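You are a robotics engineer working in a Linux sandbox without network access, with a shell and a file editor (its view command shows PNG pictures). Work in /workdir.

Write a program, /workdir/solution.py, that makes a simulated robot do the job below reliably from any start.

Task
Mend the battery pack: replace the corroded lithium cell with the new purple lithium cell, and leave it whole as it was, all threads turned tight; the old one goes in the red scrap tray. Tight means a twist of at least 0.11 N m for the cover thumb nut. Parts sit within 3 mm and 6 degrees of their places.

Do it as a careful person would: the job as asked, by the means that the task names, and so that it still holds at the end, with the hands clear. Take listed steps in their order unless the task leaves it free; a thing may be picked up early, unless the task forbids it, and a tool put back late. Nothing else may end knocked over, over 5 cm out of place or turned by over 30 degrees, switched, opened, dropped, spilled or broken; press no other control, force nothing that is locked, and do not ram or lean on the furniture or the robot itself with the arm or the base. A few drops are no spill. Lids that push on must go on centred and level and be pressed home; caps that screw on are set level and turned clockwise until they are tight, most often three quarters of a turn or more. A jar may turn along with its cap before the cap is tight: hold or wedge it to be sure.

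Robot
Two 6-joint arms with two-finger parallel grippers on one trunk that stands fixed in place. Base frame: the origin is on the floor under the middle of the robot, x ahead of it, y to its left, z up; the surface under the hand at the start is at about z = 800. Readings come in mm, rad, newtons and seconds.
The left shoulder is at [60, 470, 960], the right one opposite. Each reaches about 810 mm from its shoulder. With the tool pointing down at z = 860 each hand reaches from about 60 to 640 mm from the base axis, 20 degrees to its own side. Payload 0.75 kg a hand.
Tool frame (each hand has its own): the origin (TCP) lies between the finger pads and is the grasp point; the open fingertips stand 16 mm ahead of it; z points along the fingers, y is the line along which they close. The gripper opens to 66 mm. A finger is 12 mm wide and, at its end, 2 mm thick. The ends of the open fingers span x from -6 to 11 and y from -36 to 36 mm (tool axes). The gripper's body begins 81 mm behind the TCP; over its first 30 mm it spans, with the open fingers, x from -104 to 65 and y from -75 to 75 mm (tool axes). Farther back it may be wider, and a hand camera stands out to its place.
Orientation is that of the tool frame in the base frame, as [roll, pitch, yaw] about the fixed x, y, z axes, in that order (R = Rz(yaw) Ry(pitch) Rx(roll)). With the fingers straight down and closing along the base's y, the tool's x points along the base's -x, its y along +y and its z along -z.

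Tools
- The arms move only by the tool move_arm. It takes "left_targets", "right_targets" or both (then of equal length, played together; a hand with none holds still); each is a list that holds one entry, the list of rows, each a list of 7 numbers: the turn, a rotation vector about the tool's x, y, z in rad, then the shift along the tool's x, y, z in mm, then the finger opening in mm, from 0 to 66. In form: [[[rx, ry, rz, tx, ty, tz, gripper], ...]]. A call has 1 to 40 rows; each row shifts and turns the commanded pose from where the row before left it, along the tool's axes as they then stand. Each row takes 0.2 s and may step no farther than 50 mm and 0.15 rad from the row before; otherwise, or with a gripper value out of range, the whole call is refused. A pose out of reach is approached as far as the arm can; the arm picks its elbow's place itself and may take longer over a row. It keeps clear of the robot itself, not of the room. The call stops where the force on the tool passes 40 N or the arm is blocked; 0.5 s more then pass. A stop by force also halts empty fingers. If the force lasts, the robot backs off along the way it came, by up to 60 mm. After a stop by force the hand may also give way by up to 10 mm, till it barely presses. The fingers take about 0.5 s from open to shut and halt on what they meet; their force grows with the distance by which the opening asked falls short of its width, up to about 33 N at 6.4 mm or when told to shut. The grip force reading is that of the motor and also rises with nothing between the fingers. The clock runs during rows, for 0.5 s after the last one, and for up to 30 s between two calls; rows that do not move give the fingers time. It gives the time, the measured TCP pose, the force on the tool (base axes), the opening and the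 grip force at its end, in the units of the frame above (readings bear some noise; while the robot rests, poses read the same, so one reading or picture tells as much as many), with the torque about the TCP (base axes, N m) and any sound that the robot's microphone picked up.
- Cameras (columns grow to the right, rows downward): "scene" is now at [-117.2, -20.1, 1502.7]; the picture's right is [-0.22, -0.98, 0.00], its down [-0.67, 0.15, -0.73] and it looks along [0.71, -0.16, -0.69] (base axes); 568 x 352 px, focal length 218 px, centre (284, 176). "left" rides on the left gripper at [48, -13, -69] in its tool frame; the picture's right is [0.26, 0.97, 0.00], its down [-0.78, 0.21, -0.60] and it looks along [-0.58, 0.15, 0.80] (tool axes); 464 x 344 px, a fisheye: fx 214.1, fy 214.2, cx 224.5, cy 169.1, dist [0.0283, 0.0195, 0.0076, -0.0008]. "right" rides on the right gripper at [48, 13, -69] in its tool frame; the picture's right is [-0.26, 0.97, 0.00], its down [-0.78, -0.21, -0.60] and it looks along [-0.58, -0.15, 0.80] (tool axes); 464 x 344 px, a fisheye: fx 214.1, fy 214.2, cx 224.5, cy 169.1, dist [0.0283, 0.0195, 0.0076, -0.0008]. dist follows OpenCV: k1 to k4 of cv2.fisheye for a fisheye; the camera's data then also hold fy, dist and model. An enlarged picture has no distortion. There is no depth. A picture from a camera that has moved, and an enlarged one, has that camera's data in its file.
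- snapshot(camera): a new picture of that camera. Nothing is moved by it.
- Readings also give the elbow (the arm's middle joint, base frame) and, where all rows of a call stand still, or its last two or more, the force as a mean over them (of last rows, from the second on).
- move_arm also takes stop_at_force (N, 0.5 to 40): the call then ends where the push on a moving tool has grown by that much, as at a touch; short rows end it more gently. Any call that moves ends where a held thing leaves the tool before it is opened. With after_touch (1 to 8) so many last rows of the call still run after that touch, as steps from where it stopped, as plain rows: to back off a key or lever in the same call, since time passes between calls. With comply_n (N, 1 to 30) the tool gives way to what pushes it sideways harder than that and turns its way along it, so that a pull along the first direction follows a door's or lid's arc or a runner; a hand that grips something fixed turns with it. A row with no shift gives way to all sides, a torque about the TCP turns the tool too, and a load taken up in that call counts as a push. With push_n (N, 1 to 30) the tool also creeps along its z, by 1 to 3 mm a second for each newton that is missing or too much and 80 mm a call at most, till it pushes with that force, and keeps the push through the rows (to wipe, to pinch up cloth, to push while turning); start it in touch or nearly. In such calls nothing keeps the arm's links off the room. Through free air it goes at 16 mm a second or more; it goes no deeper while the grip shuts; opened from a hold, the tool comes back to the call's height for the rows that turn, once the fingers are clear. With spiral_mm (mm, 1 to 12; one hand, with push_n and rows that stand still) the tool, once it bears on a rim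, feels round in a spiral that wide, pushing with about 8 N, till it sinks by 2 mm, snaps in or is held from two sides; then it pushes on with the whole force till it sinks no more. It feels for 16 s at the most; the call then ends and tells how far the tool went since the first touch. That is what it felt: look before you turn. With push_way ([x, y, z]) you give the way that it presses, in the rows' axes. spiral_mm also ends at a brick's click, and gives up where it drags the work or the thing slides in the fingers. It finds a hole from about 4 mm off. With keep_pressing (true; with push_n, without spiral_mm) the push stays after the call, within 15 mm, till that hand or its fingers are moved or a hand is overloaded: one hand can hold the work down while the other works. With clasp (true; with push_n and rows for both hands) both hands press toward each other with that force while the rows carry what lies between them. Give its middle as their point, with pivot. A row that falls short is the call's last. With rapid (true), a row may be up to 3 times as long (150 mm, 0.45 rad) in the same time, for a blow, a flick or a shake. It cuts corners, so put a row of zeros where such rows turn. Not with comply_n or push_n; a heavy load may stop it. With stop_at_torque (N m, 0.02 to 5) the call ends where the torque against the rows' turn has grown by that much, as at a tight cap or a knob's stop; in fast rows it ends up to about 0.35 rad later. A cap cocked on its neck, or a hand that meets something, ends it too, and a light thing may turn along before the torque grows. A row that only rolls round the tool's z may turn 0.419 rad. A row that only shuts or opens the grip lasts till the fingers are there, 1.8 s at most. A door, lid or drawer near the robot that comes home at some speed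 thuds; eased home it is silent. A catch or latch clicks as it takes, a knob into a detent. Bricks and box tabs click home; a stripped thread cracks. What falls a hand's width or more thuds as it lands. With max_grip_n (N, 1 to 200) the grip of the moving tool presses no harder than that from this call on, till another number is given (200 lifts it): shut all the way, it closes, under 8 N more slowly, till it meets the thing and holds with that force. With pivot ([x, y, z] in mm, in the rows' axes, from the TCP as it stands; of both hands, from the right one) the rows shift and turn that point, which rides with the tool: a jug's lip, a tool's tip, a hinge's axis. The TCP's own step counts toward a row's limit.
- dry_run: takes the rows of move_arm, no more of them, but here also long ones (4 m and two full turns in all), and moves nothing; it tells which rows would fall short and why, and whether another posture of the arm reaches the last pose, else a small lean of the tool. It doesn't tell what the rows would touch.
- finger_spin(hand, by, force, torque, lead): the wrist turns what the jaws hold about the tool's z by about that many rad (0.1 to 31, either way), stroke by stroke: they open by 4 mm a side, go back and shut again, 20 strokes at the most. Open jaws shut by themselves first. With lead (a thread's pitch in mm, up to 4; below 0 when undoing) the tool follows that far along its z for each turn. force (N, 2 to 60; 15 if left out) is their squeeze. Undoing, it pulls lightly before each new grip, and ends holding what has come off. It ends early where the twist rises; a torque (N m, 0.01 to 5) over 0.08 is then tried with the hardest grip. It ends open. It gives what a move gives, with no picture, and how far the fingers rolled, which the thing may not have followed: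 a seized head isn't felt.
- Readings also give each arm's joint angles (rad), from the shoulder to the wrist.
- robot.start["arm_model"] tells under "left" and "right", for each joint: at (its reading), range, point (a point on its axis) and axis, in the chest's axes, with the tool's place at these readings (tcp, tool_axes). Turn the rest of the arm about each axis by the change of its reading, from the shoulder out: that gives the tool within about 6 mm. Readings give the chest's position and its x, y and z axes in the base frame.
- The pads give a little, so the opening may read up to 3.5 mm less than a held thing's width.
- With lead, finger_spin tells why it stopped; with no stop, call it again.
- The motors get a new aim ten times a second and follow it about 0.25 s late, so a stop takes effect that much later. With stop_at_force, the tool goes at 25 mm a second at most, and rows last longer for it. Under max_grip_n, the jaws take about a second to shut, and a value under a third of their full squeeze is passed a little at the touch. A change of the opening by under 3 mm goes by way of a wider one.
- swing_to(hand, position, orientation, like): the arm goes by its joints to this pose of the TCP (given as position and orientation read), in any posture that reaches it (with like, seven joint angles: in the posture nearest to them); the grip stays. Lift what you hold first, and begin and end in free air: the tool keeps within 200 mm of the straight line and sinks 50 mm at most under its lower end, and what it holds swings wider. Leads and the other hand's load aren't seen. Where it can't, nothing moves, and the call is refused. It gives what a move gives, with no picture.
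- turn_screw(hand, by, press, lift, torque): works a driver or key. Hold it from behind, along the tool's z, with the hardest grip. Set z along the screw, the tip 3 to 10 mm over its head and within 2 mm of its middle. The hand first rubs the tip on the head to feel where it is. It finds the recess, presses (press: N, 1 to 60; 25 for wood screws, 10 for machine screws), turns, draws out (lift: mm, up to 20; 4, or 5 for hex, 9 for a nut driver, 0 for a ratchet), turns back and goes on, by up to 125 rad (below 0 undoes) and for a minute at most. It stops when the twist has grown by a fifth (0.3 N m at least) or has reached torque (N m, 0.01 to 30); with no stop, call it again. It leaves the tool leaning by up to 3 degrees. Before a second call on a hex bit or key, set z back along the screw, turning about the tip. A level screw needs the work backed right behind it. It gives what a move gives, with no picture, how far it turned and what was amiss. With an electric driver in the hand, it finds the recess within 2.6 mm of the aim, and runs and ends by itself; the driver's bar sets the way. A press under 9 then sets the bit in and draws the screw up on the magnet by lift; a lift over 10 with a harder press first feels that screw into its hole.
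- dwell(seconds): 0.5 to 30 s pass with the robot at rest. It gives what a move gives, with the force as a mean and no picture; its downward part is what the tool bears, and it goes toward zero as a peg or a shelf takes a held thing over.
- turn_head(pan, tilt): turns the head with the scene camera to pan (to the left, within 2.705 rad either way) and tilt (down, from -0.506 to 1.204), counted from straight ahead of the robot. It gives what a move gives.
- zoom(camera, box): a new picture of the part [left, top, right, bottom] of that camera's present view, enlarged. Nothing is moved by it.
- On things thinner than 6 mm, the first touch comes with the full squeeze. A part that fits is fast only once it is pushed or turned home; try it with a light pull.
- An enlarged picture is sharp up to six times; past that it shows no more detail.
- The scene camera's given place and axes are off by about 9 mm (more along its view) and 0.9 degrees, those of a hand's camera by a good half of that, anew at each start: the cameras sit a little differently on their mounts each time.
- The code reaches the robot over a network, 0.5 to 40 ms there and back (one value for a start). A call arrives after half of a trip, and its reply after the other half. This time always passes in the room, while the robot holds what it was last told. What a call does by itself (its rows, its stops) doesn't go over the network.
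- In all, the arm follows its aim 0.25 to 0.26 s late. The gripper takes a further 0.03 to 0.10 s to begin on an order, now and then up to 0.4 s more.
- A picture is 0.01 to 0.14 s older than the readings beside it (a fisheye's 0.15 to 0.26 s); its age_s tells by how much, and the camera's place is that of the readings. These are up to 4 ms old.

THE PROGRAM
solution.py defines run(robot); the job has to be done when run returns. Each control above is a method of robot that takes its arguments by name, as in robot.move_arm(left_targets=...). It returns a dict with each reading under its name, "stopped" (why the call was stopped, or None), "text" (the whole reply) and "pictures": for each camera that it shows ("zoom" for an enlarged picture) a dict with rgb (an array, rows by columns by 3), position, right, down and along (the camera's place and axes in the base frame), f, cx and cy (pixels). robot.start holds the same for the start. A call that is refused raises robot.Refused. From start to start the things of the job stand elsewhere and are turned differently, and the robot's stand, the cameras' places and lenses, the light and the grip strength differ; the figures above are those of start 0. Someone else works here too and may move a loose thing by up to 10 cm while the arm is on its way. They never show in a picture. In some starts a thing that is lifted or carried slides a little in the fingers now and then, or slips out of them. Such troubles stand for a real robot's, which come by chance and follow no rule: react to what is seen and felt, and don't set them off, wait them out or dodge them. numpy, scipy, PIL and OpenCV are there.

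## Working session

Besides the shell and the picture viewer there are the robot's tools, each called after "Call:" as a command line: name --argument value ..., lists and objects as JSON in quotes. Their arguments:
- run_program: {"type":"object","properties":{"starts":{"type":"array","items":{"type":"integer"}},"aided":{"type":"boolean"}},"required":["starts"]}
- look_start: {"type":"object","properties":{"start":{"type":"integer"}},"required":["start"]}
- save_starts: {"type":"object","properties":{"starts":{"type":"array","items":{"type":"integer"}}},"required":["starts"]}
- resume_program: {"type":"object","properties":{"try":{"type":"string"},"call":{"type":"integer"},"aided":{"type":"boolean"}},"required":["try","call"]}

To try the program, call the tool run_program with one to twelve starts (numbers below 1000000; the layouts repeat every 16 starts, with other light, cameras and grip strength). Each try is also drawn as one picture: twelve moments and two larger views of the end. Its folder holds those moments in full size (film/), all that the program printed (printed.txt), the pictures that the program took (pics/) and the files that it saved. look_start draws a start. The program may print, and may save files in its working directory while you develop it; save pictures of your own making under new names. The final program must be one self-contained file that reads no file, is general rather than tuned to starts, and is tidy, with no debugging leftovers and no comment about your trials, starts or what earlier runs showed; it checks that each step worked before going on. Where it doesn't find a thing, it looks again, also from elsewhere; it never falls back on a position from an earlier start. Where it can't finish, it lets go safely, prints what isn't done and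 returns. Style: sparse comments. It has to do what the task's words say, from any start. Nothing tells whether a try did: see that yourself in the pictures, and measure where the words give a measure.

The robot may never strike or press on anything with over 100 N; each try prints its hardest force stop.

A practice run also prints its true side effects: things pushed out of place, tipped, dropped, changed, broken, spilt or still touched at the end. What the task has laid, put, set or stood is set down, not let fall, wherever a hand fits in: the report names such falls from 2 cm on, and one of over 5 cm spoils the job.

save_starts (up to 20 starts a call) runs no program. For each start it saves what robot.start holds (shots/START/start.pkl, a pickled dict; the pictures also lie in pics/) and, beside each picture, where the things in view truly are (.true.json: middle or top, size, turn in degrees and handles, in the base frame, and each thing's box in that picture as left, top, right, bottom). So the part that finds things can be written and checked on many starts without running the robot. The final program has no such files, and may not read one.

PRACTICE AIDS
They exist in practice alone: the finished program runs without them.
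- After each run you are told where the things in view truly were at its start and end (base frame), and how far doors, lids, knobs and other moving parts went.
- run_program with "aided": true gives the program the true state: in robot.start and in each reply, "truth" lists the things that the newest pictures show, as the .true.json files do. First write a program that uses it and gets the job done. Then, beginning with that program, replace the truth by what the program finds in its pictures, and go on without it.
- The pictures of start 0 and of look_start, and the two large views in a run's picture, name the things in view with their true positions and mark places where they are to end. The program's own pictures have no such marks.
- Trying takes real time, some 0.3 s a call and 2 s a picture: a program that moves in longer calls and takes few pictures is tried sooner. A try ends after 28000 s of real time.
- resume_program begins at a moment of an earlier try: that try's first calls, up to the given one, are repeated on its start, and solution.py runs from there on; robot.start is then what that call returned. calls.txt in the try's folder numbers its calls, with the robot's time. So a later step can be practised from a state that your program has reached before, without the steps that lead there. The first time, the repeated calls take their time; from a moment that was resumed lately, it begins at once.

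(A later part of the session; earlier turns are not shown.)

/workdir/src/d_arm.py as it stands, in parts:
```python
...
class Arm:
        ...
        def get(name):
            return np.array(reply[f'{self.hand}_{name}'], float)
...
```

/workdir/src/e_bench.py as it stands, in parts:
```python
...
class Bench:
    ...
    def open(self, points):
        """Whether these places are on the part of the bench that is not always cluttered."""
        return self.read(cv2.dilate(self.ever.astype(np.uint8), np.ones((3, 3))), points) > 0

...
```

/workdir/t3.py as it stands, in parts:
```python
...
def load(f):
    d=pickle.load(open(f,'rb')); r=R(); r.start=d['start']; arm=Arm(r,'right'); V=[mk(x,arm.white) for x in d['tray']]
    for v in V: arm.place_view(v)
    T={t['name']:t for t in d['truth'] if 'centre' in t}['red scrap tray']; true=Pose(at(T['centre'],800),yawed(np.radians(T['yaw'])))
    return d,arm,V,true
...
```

```bash
cd /workdir && cat -n src/g_job.py | sed -n 270,510p; cat devlib.py; cat x_drop.py; cat /tmp/x1.py; cat ed.py off.py
```

```text
   270	            expected = self.pack.pose * Pose(tip)
   271	            stud, share = fit([view], [STUD_PART], expected, [1, 1, 0.1, 1e-4, 1e-4, 1e-4], (2, 1.2, 0.8))
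   272	            log('stud %.2f' % share, (expected.inv() * stud).p, 'nudge', nudge, view.tool.R.T @ nudge)  #dev
   273	            sketch(view, 'sleeve', [stud(STUD_PART.corners)])  #dev
   274	            entry = tool((stud if share > 0.4 else expected).p + nudge)
   275	            if self.peck(entry, 0.3, 8):
   276	                if self.height_of(nut) < THREAD + 2:
   277	                    nut.grip = arm.load = None
   278	                    return self.mark(nut, True)
   279	                arm.lift(12, 4)
   280	        raise Failed(f'{nut.name} does not go on its stud')
   281	
   282	    # cover, board and cells
   283	
   284	    def peck(self, entry, tolerance, stroke):
   285	        """Lowers the load from just above the pose where it has to enter; tells whether it went in."""
   286	        arm = self.arm
   287	        above = entry.moved(UP * 2)
   288	        miss = arm.settle(above, tolerance, 5)
   289	        if miss[2] > -2:
   290	            arm.sink(arm.joints(entry.moved(-UP * stroke)))
   291	        depth = entry.p[2] - arm.pose.p[2]
   292	        log('   peck miss', miss, 'depth %.1f' % depth, 'drift', (arm.pose.p - entry.p)[:2])  #dev
   293	        if depth < 3.5:
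   294	            arm.swing(arm.order(arm.joints(entry.moved(UP * 8))))
   295	        return depth >= 3.5
   296	
   297	    def lift_out(self, thing, source, grip):
   298	        arm = self.arm
   299	        self.grasp(arm, thing, source, grip)
   300	        self.mark(thing, False)
   301	        clear = COVER_FOOT if thing is self.old else STUD_TOP
   302	        arm.lift(clear + 8 - thing.seat.p[2], 5)
   303	
   304	    def take_off(self, thing):
   305	        if thing.fitted:
   306	            self.find_pack()
   307	            source, grip, goal = self.aside(thing)
   308	            self.lift_out(thing, source, grip)
   309	            self.put(self.arm, goal)
   310	
   311	    def find_corroded(self, views):
   312	        """The place in the pack of the one cell whose top is not purple."""
   313	        shares = []
   314	        for x in (PITCH, 0.0, -PITCH):
   315	            ring = self.pack.pose(drum(x, 7.2, CELL_FOOT + 64))
   316	            seen = [(sample(purple(v), v.pixels(ring), 0), sample(v.hidden, v.pixels(ring), 0) == 0) for v in views]
   317	            shares.append((sum((a & b).sum() for a, b in seen) / max(1, sum(b.sum() for _, b in seen)), x))
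   318	        log('purple', shares)  #dev
   319	        (least, x), (second, _), _ = sorted(shares)
   320	        if least > 0.35 or second < 0.5:
   321	            raise Failed('the corroded cell cannot be told from the others')
   322	        return Pose([x, 0, CELL_FOOT])
   323	
   324	    def tray_places(self, arm=None):
   325	        floor = spins(Pose(at(self.tray.pose.p, BENCH + 4)))
   326	        if self.place_of(self.old).lying:
   327	            floor = [pose * OLD_CELL.toppled for pose in spins(Pose(floor[0].p, self.tray.pose.R), 2)]
   328	        return [(pose, 0.0) for pose in floor]
   329	
   330	    def scrapped(self):
   331	        old = self.old
   332	        return not old.fitted and (np.abs(self.tray.pose.inv()(old.middle)) < [42, 35, 45]).all()
   333	
   334	    def scrap(self):
   335	        old = self.old
   336	        if old.fitted:
   337	            old.seat = self.new.seat = self.find_corroded(self.find_pack())
   338	            cost, source, grip, goal = self.plan(self.arm, old, self.tray_places(), False)
   339	            if cost > 100:
   340	                nearest = min(self.arms, key=lambda arm: arm.stretch(self.tray.pose.p))
   341	                spots = self.spots(old, [self.arm, nearest], self.tray.pose.p)
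   342	                cost, source, grip, goal = self.plan(self.arm, old, spots, False)
   343	            if goal is None:
   344	                raise Failed(f'there is no room for {old.name}')
   345	            self.lift_out(old, source, grip)
   346	            self.put(self.arm, goal)
   347	        self.survey()
   348	        arm = self.nearest(self.tray.pose.p) if self.scrapped() else self.move(old, self.tray_places)
   349	        self.prepare(arm)
   350	        self.sight(arm, self.tray)
   351	        self.sight(arm, old)
   352	        if not self.scrapped():
   353	            raise Failed(f'{old.name} is not in the tray')
   354	
   355	    def fetch(self, thing):
   356	        """Takes a part from the bench into the working hand, having measured the pack."""
   357	        arm = self.arm
   358	        if arm.stretch(thing.pose.p) > 0:
   359	            self.survey()
   360	            self.move(thing, lambda carrier: self.spots(thing, [arm, carrier], thing.pose.p))
   361	        self.find_pack()
   362	        self.sight(arm, thing)
   363	        if not self.stands(thing):
   364	            thing.fallen = True
   365	            raise Failed(f'{thing.name} has fallen over')
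   366	        seats = spins(self.pack.pose * thing.seat, 16 if thing.kind is NUT else 2 if thing.kind.round else 1)
   367	        cost, source, grip, goal = self.plan(arm, thing, [(seat, 0.0) for seat in seats], False)
   368	        if cost > 200:
   369	            self.move(thing, lambda carrier: self.spots(thing, [arm, carrier], thing.pose.p))
   370	            raise Failed(f'{thing.name} was not where the hand could take it')
   371	        self.grasp(arm, thing, source, grip)
   372	        if thing.kind is NUT:
   373	            self.regard(arm, [2, 0.7, 0.1, 0.003, 0.003, 0.003])
   374	        arm.lift(12, 4)
   375	        return self.pack.pose.inv() * goal
   376	
   377	    def check_pack(self):
   378	        """Measures the pack again from beside it, past the load."""
   379	        arm, pack = self.arm, self.pack
   380	        view = arm.look(pack.pose(pack.kind.body), 25)
   381	        view.hidden |= view.shadow([view.tool(arm.load.grip(arm.load.kind.body))], 3)
   382	        pose, share = refit(view, pack.kind.parts, pack.pose, [3, 3, 0.05, 5e-4, 5e-4, 0.05])
   383	        log('check pack %.2f' % share, pose.p - pack.pose.p, '%.1f' % np.degrees(pose.yaw - pack.pose.yaw))  #dev
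   384	        sketch(view, 'check', [pose(p.corners) for p in pack.kind.parts])  #dev
   385	        if share < 0.55:
   386	            raise Failed('the pack is not where it was')
   387	        pack.pose = pose
   388	
   389	    def put_on(self, thing, travel):
   390	        """Fits a part that has to be lined up this far above its seat."""
   391	        arm, pack = self.arm, self.pack
   392	        if thing.fitted:
   393	            return
   394	        seat = self.fetch(thing)
   395	
   396	        def tool(shift):
   397	            return pack.pose * seat.moved(shift) * thing.grip.inv()
   398	
   399	        aside = (seat * thing.grip.inv()).R[:, 1] * arm.side * (thing.kind.size[1] + 18)
   400	        for nudge in NUDGES:
   401	            high = aside + UP * (STUD_TOP + 14 - seat.p[2])
   402	            self.travel(arm, arm.joints(tool(high if arm.reach(tool(high)) is not None else high - 2.7 * aside)), True)
   403	            self.regard(arm)
   404	            self.check_pack()
   405	            self.travel(arm, arm.joints(tool([0, 0, 0])))
   406	            arm.glide(tool(UP * (travel + 10)), 5)
   407	            if self.peck(tool(nudge * 1.3 + UP * travel), 0.4, 7):
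   408	                break
   409	        else:
   410	            raise Failed(f'{thing.name} does not go into its place')
   411	        sunk = (arm.pose * thing.grip).p[2] - (pack.pose * seat).p[2]
   412	        arm.lift(-sunk - 9, 3)
   413	        proud = (arm.pose * thing.grip).p[2] - (pack.pose * seat).p[2]
   414	        log('seated', thing.name, 'proud %.1f' % proud)  #dev
   415	        if proud > 3:
   416	            raise Failed(f'{thing.name} does not go home')
   417	        self.release(arm)
   418	        self.mark(thing, True)
   419	        self.withdraw(arm, BENCH + STUD_TOP)
   420	
   421	    def tidy(self):
   422	        self.survey()
   423	        if not self.scrapped():
   424	            self.scrap()
   425	        arm = self.nearest(self.pack.pose.p)
   426	        self.prepare(arm)
   427	        self.sight(arm, self.pack)
   428	        if gap(self.pack.pose.p, self.home.p) > 25 or abs(wrap(self.pack.pose.yaw - self.home.yaw)) > 0.3:
   429	            self.sight(self.move(self.pack, lambda arm: [(level(self.home), 0.0)]), self.pack)
   430	            if gap(self.pack.pose.p, self.home.p) > 35:
   431	                raise Failed('the pack is not back in its place')
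   432	        self.survey()
   433	
   434	    # trouble
   435	
   436	    def stands(self, thing):
   437	        return not (thing.pose.lying or self.perched(thing, thing.pose))
   438	
   439	    def pick_up(self, thing):
   440	        """Finds a thing that has fallen and, unless it has come to rest where it belongs, stands it on the bench."""
   441	        self.survey()
   442	        arm = self.nearest(thing.pose.p)
   443	        self.prepare(arm)
   444	        if thing.seat and gap(thing.pose.p, self.pack.pose.p) < 80:
   445	            self.sight(arm, thing)
   446	            pose = self.pack.pose.inv() * thing.pose
   447	            log('recover', thing.name, 'in pack', P(pose))  #dev
   448	            if gap(pose.p, thing.seat.p) < 3.5 and pose.p[2] - thing.seat.p[2] < (10 if thing.kind is NUT else 3.5):
   449	                self.mark(thing, True)
   450	        else:
   451	            self.sight(arm, thing)
   452	        for _ in range(3):
   453	            if thing.fitted or self.stands(thing) or thing is self.old and (self.scrapped() or not self.perched(thing, thing.pose)):
   454	                thing.fallen = False
   455	                return
   456	            self.sight(self.move(thing, lambda carrier: self.spots(thing, [self.arm, carrier], thing.pose.p)), thing)
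   457	        raise Failed(f'{thing.name} could not be stood up')
   458	
   459	    def let_go(self):
   460	        """Stands down what a hand still holds, and lifts the hands clear."""
   461	        for arm in self.arms:
   462	            thing = arm.load
   463	            if thing and arm.opening > thing.kind.width - 5:
   464	                held = arm.pose * thing.grip
   465	                goals = self.spots(thing, [arm], held.p) or [(level(thing.pose or held), 0.0)]
   466	                self.put(arm, min(goals, key=lambda g: g[1] + 10 * np.linalg.norm(rotvec(g[0].R @ held.R.T)))[0])
   467	            elif thing:
   468	                thing.pose, thing.fallen = level(arm.pose * thing.grip), True
   469	                arm.load = thing.grip = None
   470	            if arm.pose.p[2] < BENCH + 130:
   471	                arm.press(0)
   472	                arm.jaws(min(66.0, max(arm.opening + 12, 30.0)))
   473	                arm.lift(BENCH + 130 - arm.pose.p[2], 10)
   474	
   475	    def attempt(self, name, action):
   476	        """Runs an action; tells whether it worked."""
   477	        try:
   478	            action()
   479	        except (Failed, self.robot.Refused) as trouble:
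   480	            print(f'{name}: {trouble}')
   481	            log('TROUBLE', name, trouble)  #dev
   482	            return False
   483	        return True
   484	
   485	    def recover(self):
   486	        self.let_go()
   487	        for thing in self.things:
   488	            if thing.fallen:
   489	                self.pick_up(thing)
   490	
   491	    def do(self, first=0):
   492	        steps = self.steps()
   493	        for k, (name, action) in list(enumerate(steps))[first:]:
   494	            checkpoint(self, k)  #dev
   495	            log('==', name)  #dev
   496	            if not any((not tries or self.attempt(name, self.recover)) and self.attempt(name, action)
   497	                       for tries in range(6)):
   498	                if any(self.attempt('letting go', self.let_go) for _ in range(3)):
   499	                    self.attempt('parking', self.survey)
   500	                print('not done:', ', '.join(name for name, _ in steps[k:]))
   501	                return
   502	        print('done')
   503	
   504	
   505	def run(robot):
   506	    Job(robot).do()

# ---- dev
import pickle, time, os, traceback
np.set_printoptions(precision=2, suppress=True, linewidth=200)
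LOG=open('log.txt','w'); SPY=[None]; N=[0]
def log(*a): print('%6.1f #%d'%(SPY[0].t,SPY[0].n),*a,file=LOG); LOG.flush()
def sketch(view,name,bodies,traces=()):
    im=np.clip(view.rgb,0,255).astype(np.uint8).copy()
    for corners in bodies:
        for p in outline(view,view.eye,corners)[1]: cv2.circle(im,tuple(np.round(np.clip(p,-999,999)).astype(int)),0,(0,255,255),-1)
    N[0]+=1; cv2.imwrite('k%04d_%03d_%s.jpg'%(SPY[0].n,N[0],name),im[:,:,::-1])
class Spy:
    def __init__(s,r): s._r=r; s.truth=r.start.get('truth'); s.last=r.start; s.t=r.start.get('t',0); s.n=0; s.start=r.start; s.Refused=r.Refused; SPY[0]=s
    def __getattr__(s,n):
        f=getattr(s._r,n)
        def g(**k):
            s.n+=1
            try: r=f(**k)
            except s.Refused as e: log('      REFUSED',n,e); raise
            s.truth=r.get('truth') or s.truth; s.last=r; s.t=r.get('t',s.t)
            if 'pictures' not in r or not r['pictures']:
                ex=[l for l in r['text'].split('\n') if not l.startswith(('left_','right_','t:','chest','head','stops so far')) and l.strip() and 'joints allow' not in l]
                if ex or r['stopped']: log('      NOTE',n,r['stopped'],str(ex)[:300])
            return r
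        return g
    def things(s,*names): return [(t['name'][-9:],t.get('centre'),t.get('yaw'),t.get('tilt')) for t in s.truth or [] if any(n in t['name'] for n in names)]
def P(p): return '%s yaw %.1f'%(p.p.round(1),np.degrees(p.yaw))+(' tilt %.1f'%np.degrees(p.tilt) if p.tilt>.01 else '')
KINDS=dict(PACK=PACK,COVERED=COVERED,BOARDED=BOARDED,BARE=BARE,COVER=COVER,BOARD=BOARD,NUT=NUT,CELL=CELL,OLD_CELL=OLD_CELL,TRAY=TRAY)
CLASSES={c.__name__:c for c in (Pose,Chain,View,Thing,Arm,Bench,Job)}
def _new(name): return CLASSES[name].__new__(CLASSES[name])
class Pk(pickle.Pickler):
    def persistent_id(s,o):
        if isinstance(o,Spy): return 'robot'
        if isinstance(o,Kind): return [k for k in KINDS if KINDS[k] is o][0]
        if isinstance(o,type) and o.__name__ in CLASSES and CLASSES[o.__name__] is o: return 'class '+o.__name__
class Up(pickle.Unpickler):
    def persistent_load(s,p): return SPY[0] if p=='robot' else CLASSES[p[6:]] if p.startswith('class ') else KINDS[p]
def checkpoint(job,k):
    log('CHECKPOINT',k,'call',SPY[0].n,'cpu %.0f'%time.process_time(),SPY[0].things('case','lithium','contact','cover'))
    for a in job.arms:
        a.last_fit=None; a.wide.rgb=a.wide.rgb[...,:1].astype(np.uint8); a.wide.smooth=a.wide.hsv=None
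    with open('state%d.pkl'%k,'wb') as f: Pk(f,2).dump((job,SPY[0].n))
_vinit=View.__init__
def _vi(s,picture,white=None):
    s.white=white_of(picture) if white is None else white
    s.key=(*np.round(picture['position'],1),round(picture['f'],1),round(picture['cx'],1),int(np.asarray(picture['rgb'],np.int64).sum())); _vinit(s,picture,s.white)
View.__init__=_vi
_fit=fit
def partlist(parts):
    for k,K in KINDS.items():
        if parts is K.parts: return k+'.parts'
        if parts is K.held: return k+'.held'
        if parts is K.lying: return k+'.lying'
        if parts is K.perched: return k+'.perched'
    return '[STUD_PART]'
def fit(views,parts,pose,spread,*reaches,**kw):
    r=_fit(views,parts,pose,spread,*reaches,**kw)
    if getattr(SPY[0],'n',0):
        vs=[(v.key,v.white,v.eye.p,v.eye.R,cv2.imencode('.png',v.hidden)[1],getattr(v,'opening',None),(v.tool.p,v.tool.R) if hasattr(v,'tool') else None) for v in views]
        with open('fits.pkl','ab') as f: pickle.dump((SPY[0].n,[s.name for s in traceback.extract_stack()[:-1] if s.name[0]!='<' and s.name not in ('refit','match_up')][-1],vs,partlist(parts),(pose.p,pose.R),list(spread),reaches,(r[0].p,r[0].R),r[1]),f)
    return r
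RESUME=None
def run(robot):
    robot=Spy(robot)
    try:
        if RESUME:
            job,robot.n=Up(open('/workdir/runs/%s/%s.pkl'%(RESUME[0],RESUME[2] if RESUME[2:] else 'state%d'%RESUME[1]),'rb')).load()
            if not hasattr(job.bench,'ever'): job.bench.ever=job.bench.clear|job.bench.unseen
            if RESUME[2:]: job.attempt('resumed',job.recover)
            main(job,RESUME[1])
        else: main(Job(robot),0)
    except Exception: log(traceback.format_exc()); raise
    log('END',robot.things('case','lithium','contact','cover'))
def main(job,k): job.do(k)
# dev: emulate slips
DROPS={}
_go=Arm.go
def go(s,line,**o):
    t=s.load
    if t is not None and getattr(s,'travelling',False) and len(line):
        key='%s/%d'%(t.name.split()[-1] if t.kind is not CELL else 'new',STEP[0])
        if key in DROPS and (DROPS[key][0]==0 or gap(line[-1][0].p,s.pose.p)>30):
            share,tilt=DROPS.pop(key)
            k=int(len(line)*share)
            if k: _go(s,line[:k],**o)
            mv=lambda rows:s.robot.move_arm(**{s.hand+'_targets':[rows]})
            w=min(66,t.kind.width+9)
            n=int(abs(tilt)/.14)+1
            if tilt: mv([[0,0,0,0,0,-8,0]]+[[0,tilt/n,0,0,0,0,0]]*n)
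            log('DROP',key,share,tilt,P(s.pose*t.grip))
            mv([[0,0,0,0,0,0,w]]*3+[[0,0,0,0,0,-25,w]]*int(t.kind.size[2]>40))
            mv([[0,-tilt/n,0,0,0,0,w]]*n)
            r=mv([[0,0,0,0,0,0,0]]); r['stopped']='left the tool'
            s.take(r); log('NOT DROPPED'); return _go(s,line[k:],**o)
    return _go(s,line,**o)
Arm.go=go
_travel=Workshop.travel
def travel(s,arm,*a,**k):
    arm.travelling=True
    try: return _travel(s,arm,*a,**k)
    finally: arm.travelling=False
Workshop.travel=travel
STEP=[0]
_cp=checkpoint
def checkpoint(job,k): STEP[0]=k; _cp(job,k)
_rec=Job.recover
def recover(s):
    for a in s.arms: a.last_fit=None
    with open('trouble%d.pkl'%SPY[0].n,'wb') as f: Pk(f,2).dump((s,SPY[0].n))
    try: _rec(s)
    finally: log('TRUTH',SPY[0].things('case','lithium','contact','cover'))
Job.recover=recover
LAYOUT={0:(356,79),2:(417,147),4:(419,-77),8:(369,48),9:(318,51),11:(300,198),12:(322,161)}
def main(job,k):
    key=min(LAYOUT,key=lambda l:gap(LAYOUT[l],SPY[0].things('case')[0][1])) if not RESUME else None
    DROPS.update(PLANS[key]); log('PLAN',key,DROPS)
    job.do(k)
PLANS={0:{'1/1':(.6,0),'cover/3':(.9,0),'board/4':(.7,0),'cell/5':(.8,.5),'new/6':(.2,.5),'2/10':(.9,0)},
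 2:{'2/2':(0,0),'cover/3':(0,0),'board/4':(0,0),'cell/5':(0,0),'new/6':(.3,0),'board/7':(.2,0),'cover/8':(.2,0),'1/9':(.3,.5)},
 4:{'1/1':(.9,.9),'2/2':(.25,0),'board/4':(.3,0),'cell/5':(.35,0),'new/6':(.9,0),'cover/8':(.6,0)},
 8:{'cell/5':(.6,0),'new/6':(.3,-.6),'board/7':(.8,0),'1/9':(.6,0),'2/10':(.7,0)}}
def sub(f,a,b):
    f='/workdir/src/'+f if '/' not in f else f
    s=open(f).read(); assert s.count(a)==1,(f,a,s.count(a)); open(f,'w').write(s.replace(a,b))
def between(f,a,b,new):
    f='/workdir/src/'+f
    s=open(f).read(); assert s.count(a)==1,(a,s.count(a)); i=s.index(a); j=s.index(b,i); open(f,'w').write(s[:i]+new+s[j:])
# offline helpers: load a run's checkpoint and its pictures
import os,sys,glob,json,pickle,time
_cwd=os.getcwd(); os.chdir('/tmp')
exec(''.join(open(f).read() for f in sorted(glob.glob('/workdir/src/[a-g]_*.py')))+open('/workdir/devlib.py').read())
os.chdir(_cwd)
class _S: t=0; n=0
SPY[0]=_S()
def state(run,k): return Up(open('/workdir/runs/%s/%s.pkl'%(run,k if isinstance(k,str) else 'state%d'%k),'rb')).load()[0]
def pic(run,sk):
    ref=cv2.imread(glob.glob('/workdir/runs/%s/%s*.jpg'%(run,sk))[0],0).astype(float); best=(-1,None)
    for f in glob.glob('/workdir/runs/%s/pics/*.png'%run):
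        im=cv2.imread(f,0)
        if im.shape==ref.shape: best=max(best,(np.corrcoef(im.ravel()[::7],ref.ravel()[::7])[0,1],f))
    d=json.load(open(best[1][:-4]+'.json')); d['rgb']=cv2.imread(best[1])[:,:,::-1].copy(); return d
def inhand(arm,d,opening):
    v=View(d,arm.white); v.tool=Pose(); v.eye=arm.mount; v.opening=opening
    v.hidden=v.shadow([finger(s,opening,70) for s in (1,-1)],4); return v
def draw(view,bodies,traces=()):
    im=np.clip(view.rgb,0,255).astype(np.uint8).copy()
    im[view.hidden>0]=im[view.hidden>0]//2+np.array([0,0,60],np.uint8)
    for corners in bodies:
        for p in outline(view,view.eye,corners)[1]: cv2.circle(im,tuple(np.round(p).astype(int)),0,(0,255,255),-1)
    for t in traces:
        for p in t.found: cv2.circle(im,tuple(np.round(p).astype(int)),1,(255,255,0),-1)
    return im[:,:,::-1]

def pics(run):
    out=[]
    for f in sorted(glob.glob('/workdir/runs/%s/pics/*.json'%run)):
        if 'true' in f: continue
        d=json.load(open(f)); d['file']=f[:-5]+'.png'; out.append(d)
    return out
def loadpic(d):
    d=dict(d); d['rgb']=cv2.imread(d['file'])[:,:,::-1].copy(); return d
class Rec: pass
def fits(run,caller=None,name=None):
    P_=pics(run); keys=np.array([[*d['position'],d['f'],d['cx']] for d in P_])
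    with open('/workdir/runs/%s/fits.pkl'%run,'rb') as f:
        while True:
            try: n,c,vs,pl,pose,spread,reaches,res,share=pickle.load(f)
            except EOFError: return
            if caller and c not in caller or name and pl not in name: continue
            r=Rec(); r.n,r.caller,r.name,r.parts,r.pose,r.spread,r.reaches,r.result,r.share=n,c,pl,eval(pl),Pose(*pose),spread,reaches,Pose(*res),share
            r.views=[]
            for key,white,p,R,hid,op,tool in vs:
                d=np.abs(keys-key[:5]).sum(1); c=[loadpic(P_[i]) for i in np.where(d<d.min()+.3)[0]]
                v=View(min(c,key=lambda p:abs(int(p['rgb'].astype(np.int64).sum())-key[5])) if len(key)>5 else c[-1],white); v.eye=Pose(p,R); v.hidden=cv2.imdecode(hid,0); v.opening=op
                if tool: v.tool=Pose(*tool)
                r.views.append(v)
            yield r
```

```bash
cd /workdir && cp -r src old/src_pre037 && ls runs | tail -30 && ls runs/036_*/ | head -30 && python3 -c "import pyflakes" ; for d in runs/036_*; do echo $d; grep -a "TROUBLE\|DROP\|TRUTH\|Error" $d/log.txt | cut -c1-330 | tail -12; done
```

```text
029_start32
029_start33
029_start34
029_start36
030_start32
030_start33
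030_start34
030_start36
031_start35
031_start37
031_start38
031_start39
031_start42
031_start45
031_start46
031_start47
032_start40
032_start41
032_start43
032_start44
033_start48
033_start50
033_start52
033_start56
034_start48
035_start48
036_start48
036_start50
036_start52
036_start56
runs/036_start48/:
calls.txt
film
film.png
fits.pkl
k0009_001_survey.jpg
k0040_002_survey.jpg
k0047_003_sight.jpg
k0047_004_sight.jpg
k0051_005_watch.jpg
k0066_006_watch.jpg
k0083_007_watch.jpg
k0096_008_watch.jpg
k0107_009_watch.jpg
k0118_010_watch.jpg
k0133_011_watch.jpg
k0146_012_watch.jpg
k0169_013_survey.jpg
k0176_014_sight.jpg
k0176_015_sight.jpg
k0179_016_survey.jpg
k0186_017_sight.jpg
k0186_018_sight.jpg
k0190_019_watch.jpg
k0201_020_watch.jpg
k0212_021_watch.jpg
k0223_022_watch.jpg
k0234_023_watch.jpg
k0245_024_watch.jpg
k0256_025_watch.jpg
runs/036_start48
 421.2 #353 DROP board/4 0.7 0 [356.  324.5 864.9] yaw -9.8
 424.1 #356 TROUBLE taking off the contact board the contact board left the fingers
 512.4 #446 TRUTH [('tery case', [356.0, 86.0, 849.0], -84.0, 0), ('hium cell', [353.0, 110.0, 838.0], -85.0, 0), ('hium cell', [330.0, -83.0, 832.0], 130.0, 0), ('hium cell', [358.0, 63.0, 838.0], -84.0, 0), ('act board', [341.0, 323.0, 854.0], -10.0, 0), ('ery cover', [370.0, 283.0, 823.0], -59.0, 0), ('thumb nut', [304.0, 231
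 512.4 #446 TROUBLE taking off the contact board the contact board was not found
 598.5 #532 TRUTH [('tery case', [356.0, 86.0, 849.0], -84.0, 0), ('hium cell', [353.0, 110.0, 838.0], -85.0, 0), ('hium cell', [330.0, -83.0, 832.0], 130.0, 0), ('hium cell', [358.0, 63.0, 838.0], -84.0, 0), ('act board', [341.0, 323.0, 854.0], -10.0, 0), ('ery cover', [370.0, 283.0, 823.0], -59.0, 0), ('thumb nut', [304.0, 231
 598.5 #532 TROUBLE taking off the contact board the contact board was not found
 687.4 #618 TRUTH [('tery case', [356.0, 86.0, 849.0], -84.0, 0), ('hium cell', [353.0, 110.0, 838.0], -85.0, 0), ('hium cell', [330.0, -83.0, 832.0], 130.0, 0), ('hium cell', [358.0, 63.0, 838.0], -84.0, 0), ('act board', [341.0, 323.0, 854.0], -10.0, 0), ('ery cover', [370.0, 283.0, 823.0], -59.0, 0), ('thumb nut', [304.0, 231
 687.4 #618 TROUBLE taking off the contact board the contact board was not found
 775.8 #704 TRUTH [('tery case', [356.0, 86.0, 849.0], -84.0, 0), ('hium cell', [353.0, 110.0, 838.0], -85.0, 0), ('hium cell', [330.0, -83.0, 832.0], 130.0, 0), ('hium cell', [358.0, 63.0, 838.0], -84.0, 0), ('act board', [341.0, 323.0, 854.0], -10.0, 0), ('ery cover', [370.0, 283.0, 823.0], -59.0, 0), ('thumb nut', [304.0, 231
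 775.8 #704 TROUBLE taking off the contact board the contact board was not found
 865.0 #790 TRUTH [('tery case', [356.0, 86.0, 849.0], -84.0, 0), ('hium cell', [353.0, 110.0, 838.0], -85.0, 0), ('hium cell', [330.0, -83.0, 832.0], 130.0, 0), ('hium cell', [358.0, 63.0, 838.0], -84.0, 0), ('act board', [341.0, 323.0, 854.0], -10.0, 0), ('ery cover', [370.0, 283.0, 823.0], -59.0, 0), ('thumb nut', [304.0, 231
 865.0 #790 TROUBLE taking off the contact board the contact board was not found
runs/036_start50
 305.7 #254 DROP 2/2 0 0 [388.4 110.2 906. ] yaw 116.7
 308.5 #257 TROUBLE taking off thumb nut 2 thumb nut 2 left the fingers
 415.0 #367 TRUTH [('tery case', [416.0, 148.0, 849.0], -124.0, 0), ('hium cell', [450.0, 44.0, 832.0], -66.0, 0), ('act board', [416.0, 148.0, 878.0], -124.0, 0), ('ery cover', [415.0, 148.0, 865.0], -124.0, 0), ('thumb nut', [386.0, 287.0, 805.0], 90.0, 0), ('thumb nut', [384.0, 117.0, 897.0], -134.0, 90)]
 415.0 #367 TROUBLE taking off thumb nut 2 thumb nut 2 was not found
 517.9 #473 TRUTH [('tery case', [416.0, 148.0, 849.0], -124.0, 0), ('hium cell', [450.0, 44.0, 832.0], -66.0, 0), ('act board', [416.0, 148.0, 878.0], -124.0, 0), ('ery cover', [415.0, 148.0, 865.0], -124.0, 0), ('thumb nut', [386.0, 287.0, 805.0], 90.0, 0), ('thumb nut', [384.0, 117.0, 897.0], -134.0, 90)]
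 517.9 #473 TROUBLE taking off thumb nut 2 thumb nut 2 was not found
 621.6 #580 TRUTH [('tery case', [416.0, 148.0, 849.0], -124.0, 0), ('hium cell', [450.0, 44.0, 832.0], -66.0, 0), ('act board', [416.0, 148.0, 878.0], -124.0, 0), ('ery cover', [415.0, 148.0, 865.0], -124.0, 0), ('thumb nut', [386.0, 287.0, 805.0], 90.0, 0), ('thumb nut', [384.0, 117.0, 897.0], -134.0, 90)]
 621.6 #580 TROUBLE taking off thumb nut 2 thumb nut 2 was not found
 723.9 #685 TRUTH [('tery case', [416.0, 148.0, 849.0], -124.0, 0), ('hium cell', [450.0, 44.0, 832.0], -66.0, 0), ('act board', [416.0, 148.0, 878.0], -124.0, 0), ('ery cover', [415.0, 148.0, 865.0], -124.0, 0), ('thumb nut', [386.0, 287.0, 805.0], 90.0, 0), ('thumb nut', [384.0, 117.0, 897.0], -134.0, 90)]
 723.9 #685 TROUBLE taking off thumb nut 2 thumb nut 2 was not found
 835.8 #800 TRUTH [('tery case', [416.0, 148.0, 849.0], -124.0, 0), ('hium cell', [450.0, 44.0, 832.0], -66.0, 0), ('act board', [416.0, 148.0, 878.0], -124.0, 0), ('ery cover', [415.0, 148.0, 865.0], -124.0, 0), ('thumb nut', [386.0, 287.0, 805.0], 90.0, 0), ('thumb nut', [384.0, 117.0, 897.0], -134.0, 90)]
 835.8 #800 TROUBLE taking off thumb nut 2 thumb nut 2 was not found
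runs/036_start52
 238.0 #202 DROP 1/1 0.9 0.9 [335.  192.8 817.6] yaw -25.9
 242.9 #205 TROUBLE taking off thumb nut 1 thumb nut 1 left the fingers
 258.9 #219 TRUTH [('tery case', [318.0, 79.0, 849.0], -78.0, 0), ('hium cell', [388.0, -175.0, 832.0], -150.0, 0), ('ery cover', [318.0, 79.0, 865.0], -78.0, 0), ('thumb nut', [310.0, 215.0, 805.0], 132.0, 0), ('thumb nut', [328.0, 33.0, 894.0], -78.0, 0)]
 398.1 #334 DROP 2/2 0.25 0 [348.9  63.7 915.5] yaw 69.2 tilt 0.9
 401.0 #337 TROUBLE taking off thumb nut 2 thumb nut 2 left the fingers
 429.2 #363 TRUTH [('tery case', [316.0, 79.0, 849.0], -80.0, 0), ('hium cell', [388.0, -175.0, 832.0], -150.0, 0), ('ery cover', [316.0, 80.0, 865.0], -80.0, 0), ('thumb nut', [310.0, 215.0, 805.0], 132.0, 0), ('thumb nut', [338.0, 79.0, 894.0], -89.0, 0)]
TypeError: can't multiply sequence by non-int of type 'numpy.bool'
runs/036_start56
 427.3 #352 DROP cell/5 0.6 0 [298.5 -13.1 912.4] yaw -86.4 tilt 1.5
 430.2 #355 TROUBLE putting the corroded cell in the scrap tray the corroded cell left the fingers
 549.7 #454 TRUTH [('tery case', [366.0, 49.0, 849.0], -113.0, 0), ('hium cell', [376.0, 71.0, 838.0], -113.0, 0), ('hium cell', [462.0, 64.0, 832.0], 10.0, 0), ('hium cell', [357.0, 27.0, 838.0], -114.0, 0), ('ery cover', [368.0, 297.0, 823.0], -30.0, 0), ('thumb nut', [281.0, 136.0, 805.0], 114.0, 0), ('thumb nut', [339.0, 205
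 549.7 #454 TROUBLE putting the corroded cell in the scrap tray the corroded cell was not found
 668.8 #549 TRUTH [('tery case', [366.0, 49.0, 849.0], -113.0, 0), ('hium cell', [376.0, 71.0, 838.0], -113.0, 0), ('hium cell', [462.0, 64.0, 832.0], 10.0, 0), ('hium cell', [357.0, 27.0, 838.0], -114.0, 0), ('ery cover', [368.0, 297.0, 823.0], -30.0, 0), ('thumb nut', [281.0, 136.0, 805.0], 114.0, 0), ('thumb nut', [339.0, 205
 668.8 #549 TROUBLE putting the corroded cell in the scrap tray the corroded cell was not found
 786.1 #644 TRUTH [('tery case', [366.0, 49.0, 849.0], -113.0, 0), ('hium cell', [376.0, 71.0, 838.0], -113.0, 0), ('hium cell', [462.0, 64.0, 832.0], 10.0, 0), ('hium cell', [357.0, 27.0, 838.0], -114.0, 0), ('ery cover', [368.0, 297.0, 823.0], -30.0, 0), ('thumb nut', [281.0, 136.0, 805.0], 114.0, 0), ('thumb nut', [339.0, 205
 786.1 #644 TROUBLE putting the corroded cell in the scrap tray the corroded cell was not found
 905.4 #742 TRUTH [('tery case', [366.0, 49.0, 849.0], -113.0, 0), ('hium cell', [376.0, 71.0, 838.0], -113.0, 0), ('hium cell', [462.0, 64.0, 832.0], 10.0, 0), ('hium cell', [357.0, 27.0, 838.0], -114.0, 0), ('ery cover', [368.0, 297.0, 823.0], -30.0, 0), ('thumb nut', [281.0, 136.0, 805.0], 114.0, 0), ('thumb nut', [339.0, 205
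 905.4 #742 TROUBLE putting the corroded cell in the scrap tray the corroded cell was not found
1026.9 #841 TRUTH [('tery case', [366.0, 49.0, 849.0], -113.0, 0), ('hium cell', [376.0, 71.0, 838.0], -113.0, 0), ('hium cell', [462.0, 64.0, 832.0], 10.0, 0), ('hium cell', [357.0, 27.0, 838.0], -114.0, 0), ('ery cover', [368.0, 297.0, 823.0], -30.0, 0), ('thumb nut', [281.0, 136.0, 805.0], 114.0, 0), ('thumb nut', [339.0, 205
1026.9 #841 TROUBLE putting the corroded cell in the scrap tray the corroded cell was not foundTraceback (most recent call last):
  File "<string>", line 1, in <module>
    import pyflakes
ModuleNotFoundError: No module named 'pyflakes'
```

```bash
cd /workdir && python3 - <<'E'
import json,glob
for f in sorted(glob.glob('shots/*/pics/*scene*.true.json'))[:40]:
    d=json.load(open(f))
    d=d if isinstance(d,list) else d.get('things',d)
    print(f.split('/')[1], [(t['name'][:18],t.get('tilt'),t.get('centre')) for t in d if 'new' in t['name']])
E
```

```text
0 []
1 []
10 []
11 []
12 []
13 []
14 []
15 []
2 []
3 []
4 []
5 []
6 []
7 []
8 []
9 []
```

```bash
cd /workdir && python3 - <<'E'
import json,glob
for k,f in enumerate(sorted(glob.glob('shots/*/pics/*scene*.true.json'))[:40]):
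    d=json.load(open(f))
    d=d if isinstance(d,list) else d.get('things',d)
    if k==0:
        for t in d: print({a:b for a,b in t.items() if a!='box'})
    print(f.split('/')[1], [(t['name'][:18],t.get('tilt'),t.get('centre')) for t in d if 'lithium' in t['name']], len(d))
E
cat sum.py; cat runs/032_start41/printed.txt | head -30
```

```text
{'name': 'battery case', 'centre': [356.0, 79.0, 849.0], 'size': [122.0, 46.0, 98.0], 'yaw': -86.0, 'tilt': 0, 'foot_top_z': [800.0, 898.0]}
{'name': 'purple lithium cell', 'centre': [330.0, -83.0, 832.0], 'size': [18.0, 18.0, 65.0], 'yaw': 130.0, 'tilt': 0, 'foot_top_z': [800.0, 865.0]}
{'name': 'orange battery cover', 'centre': [356.0, 79.0, 865.0], 'size': [122.0, 46.0, 47.0], 'yaw': -86.0, 'tilt': 0, 'foot_top_z': [842.0, 889.0]}
{'name': 'cover thumb nut', 'centre': [353.0, 125.0, 894.0], 'size': [18.0, 18.0, 11.0], 'yaw': -86.0, 'tilt': 0, 'foot_top_z': [889.0, 900.0]}
{'name': 'cover thumb nut', 'centre': [360.0, 32.0, 894.0], 'size': [18.0, 18.0, 11.0], 'yaw': -86.0, 'tilt': 0, 'foot_top_z': [889.0, 900.0]}
{'name': 'red scrap tray', 'top': [421.0, -153.0, 804.0], 'size': [94.0, 79.0], 'yaw': -9.0}
{'name': 'red scrap tray', 'centre': [421.0, -153.0, 812.0], 'size': [100.0, 85.0, 25.0], 'yaw': -9.0, 'tilt': 0, 'foot_top_z': [800.0, 825.0]}
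{'name': 'steel parts dish', 'centre': [570.0, -100.0, 821.0], 'size': [150.0, 146.0, 42.0], 'yaw': -90.0, 'tilt': 0, 'foot_top_z': [800.0, 842.0]}
{'name': 'parts scale tare button', 'centre': [524.0, 75.0, 819.0], 'handles': [[524.0, 75.0, 821.0]], 'moves': 'slides', 'axis': [0.0, 0.0, -1.0], 'now': -0.0, 'shut_open': [0.0, 2.0]}
{'name': 'purple spare board', 'centre': [495.0, 295.0, 804.0], 'size': [36.0, 22.0, 9.0], 'yaw': -113.0, 'tilt': 0, 'foot_top_z': [800.0, 809.0]}
{'name': 'parts scale', 'centre': [610.0, 130.0, 809.0], 'size': [170.0, 220.0, 18.0], 'yaw': -90.0, 'tilt': 0, 'foot_top_z': [800.0, 818.0]}
{'name': 'pliers', 'centre': [581.0, 229.0, 807.0], 'size': [147.0, 34.0, 13.0], 'yaw': 2.0, 'tilt': 1, 'foot_top_z': [799.0, 814.0], 'handles': [[546.0, 234.0, 806.0]]}
{'name': 'silver rechargeable cell', 'centre': [540.0, 330.0, 807.0], 'size': [14.0, 14.0, 50.0], 'yaw': 169.0, 'tilt': 90, 'foot_top_z': [800.0, 813.0]}
{'name': 'blue rechargeable cell', 'centre': [570.0, 330.0, 807.0], 'size': [14.0, 14.0, 50.0], 'yaw': 174.0, 'tilt': 90, 'foot_top_z': [800.0, 813.0]}
0 [('purple lithium cel', 0, [330.0, -83.0, 832.0])] 14
1 [('purple lithium cel', 0, [510.0, -42.0, 832.0])] 8
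10 [('purple lithium cel', 0, [325.0, -87.0, 832.0])] 14
11 [('purple lithium cel', 0, [269.0, 76.0, 832.0])] 16
12 [('purple lithium cel', 0, [413.0, 71.0, 832.0])] 16
13 [('purple lithium cel', 0, [497.0, -59.0, 832.0])] 16
14 [('purple lithium cel', 0, [344.0, -122.0, 832.0])] 10
15 [('purple lithium cel', 0, [455.0, -117.0, 832.0])] 16
2 [('purple lithium cel', 0, [450.0, 44.0, 832.0])] 8
3 [('purple lithium cel', 0, [485.0, -22.0, 832.0])] 13
4 [('purple lithium cel', 0, [388.0, -175.0, 832.0])] 14
5 [('purple lithium cel', 0, [432.0, -180.0, 832.0])] 16
6 [('purple lithium cel', 0, [389.0, -114.0, 832.0])] 16
7 [('purple lithium cel', 0, [441.0, -70.0, 832.0])] 16
8 [('purple lithium cel', 0, [462.0, 64.0, 832.0])] 16
9 [('purple lithium cel', 0, [383.0, -41.0, 832.0])] 16
import sys,re,glob,collections,numpy as np
runs=sorted(sum((glob.glob('/workdir/runs/%s*'%a) for a in sys.argv[1:]),[]))
sh=collections.defaultdict(list)
for r in runs:
    print('==',r.split('/')[-1])
    tight=[]
    for l in open(r+'/log.txt'):
        l=l.rstrip(); s=l.split(None,2)[2] if len(l.split())>2 else l
        nums=lambda t:[float(x) for x in re.findall(r'-?\d+\.\d*',t)]
        show=False
        if re.search('TROUBLE|NOTE|REFUSED|Traceback|Error|SOMEONE|scout|recover',l): show=True
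        if s.startswith('seek') and float(l.split()[0])>20: show=True
        m=re.match(r'regard (.*) share (\S+) \[(.*?)\] \[(.*?)\]',s)
        if m: sh['regard '+m[1].rstrip('12 ')].append(float(m[2])); show=float(m[2])<.58 or max(map(abs,nums(m[3])))>3.3 or max(map(abs,nums(m[4])))>3
        m=re.match(r'confirm (\D*)\d? (\d\.\d+) \[(.*?)\]',s)
        if m: sh['confirm '+m[1].strip()].append(float(m[2])); show=float(m[2])<.6 or max(map(abs,nums(m[3])))>2.5
        m=re.match(r'sight \w+ (\D*)\d? \[.*share \[(.*?)\] moved \[(.*?)\]',s)
        if m: b=max(nums(m[2])); sh['sight '+m[1].strip()].append(b); show=b<.7 or max(map(abs,nums(m[3])))>9
        m=re.match(r'(watch share|check pack|in hand|stud) (\S+)',s)
        if m: sh[m[1]].append(float(m[2])); show=float(m[2])<(.8 if m[1][0]=='w' else .62)
        m=re.match(r'calibrated.*share (\S+)',s)
        if m: sh['calibrated'].append(float(m[1]))
        m=re.match(r'peck.*depth (\S+)',s)
        if m: sh['peck depth'].append(float(m[1])); show=float(m[1])<4.5
        m=re.match(r'seated.*proud (\S+)',s)
        if m: sh['proud'].append(float(m[1]))
        m=re.match(r'put .*height (\S+)',s)
        if m: sh['put height'].append(float(m[1])); show=abs(float(m[1]))>3
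        m=re.match(r'grasp .*miss \[(.*?)\]',s)
        if m: sh['grasp miss'].append(np.linalg.norm(nums(m[1]))); show=sh['grasp miss'][-1]>1.7
        m=re.match(r'lift nut: pack risen (\S+)',s)
        if m: sh['risen'].append(float(m[1])); show=float(m[1])>3
        if s.startswith('do z') and ' None ' not in s: w=s.split(); tight.append('z%s %s %s'%(w[2],w[9][:5],' '.join(w[10+(w[9]!='tight'):][-3:])))
        if show: print(l[:190])
    print('   ',' | '.join(tight))
for k,v in sorted(sh.items()): print('%-28s n %3d'%(k,len(v)),np.round(np.percentile(v,[0,10,50,100]),2))
done
```

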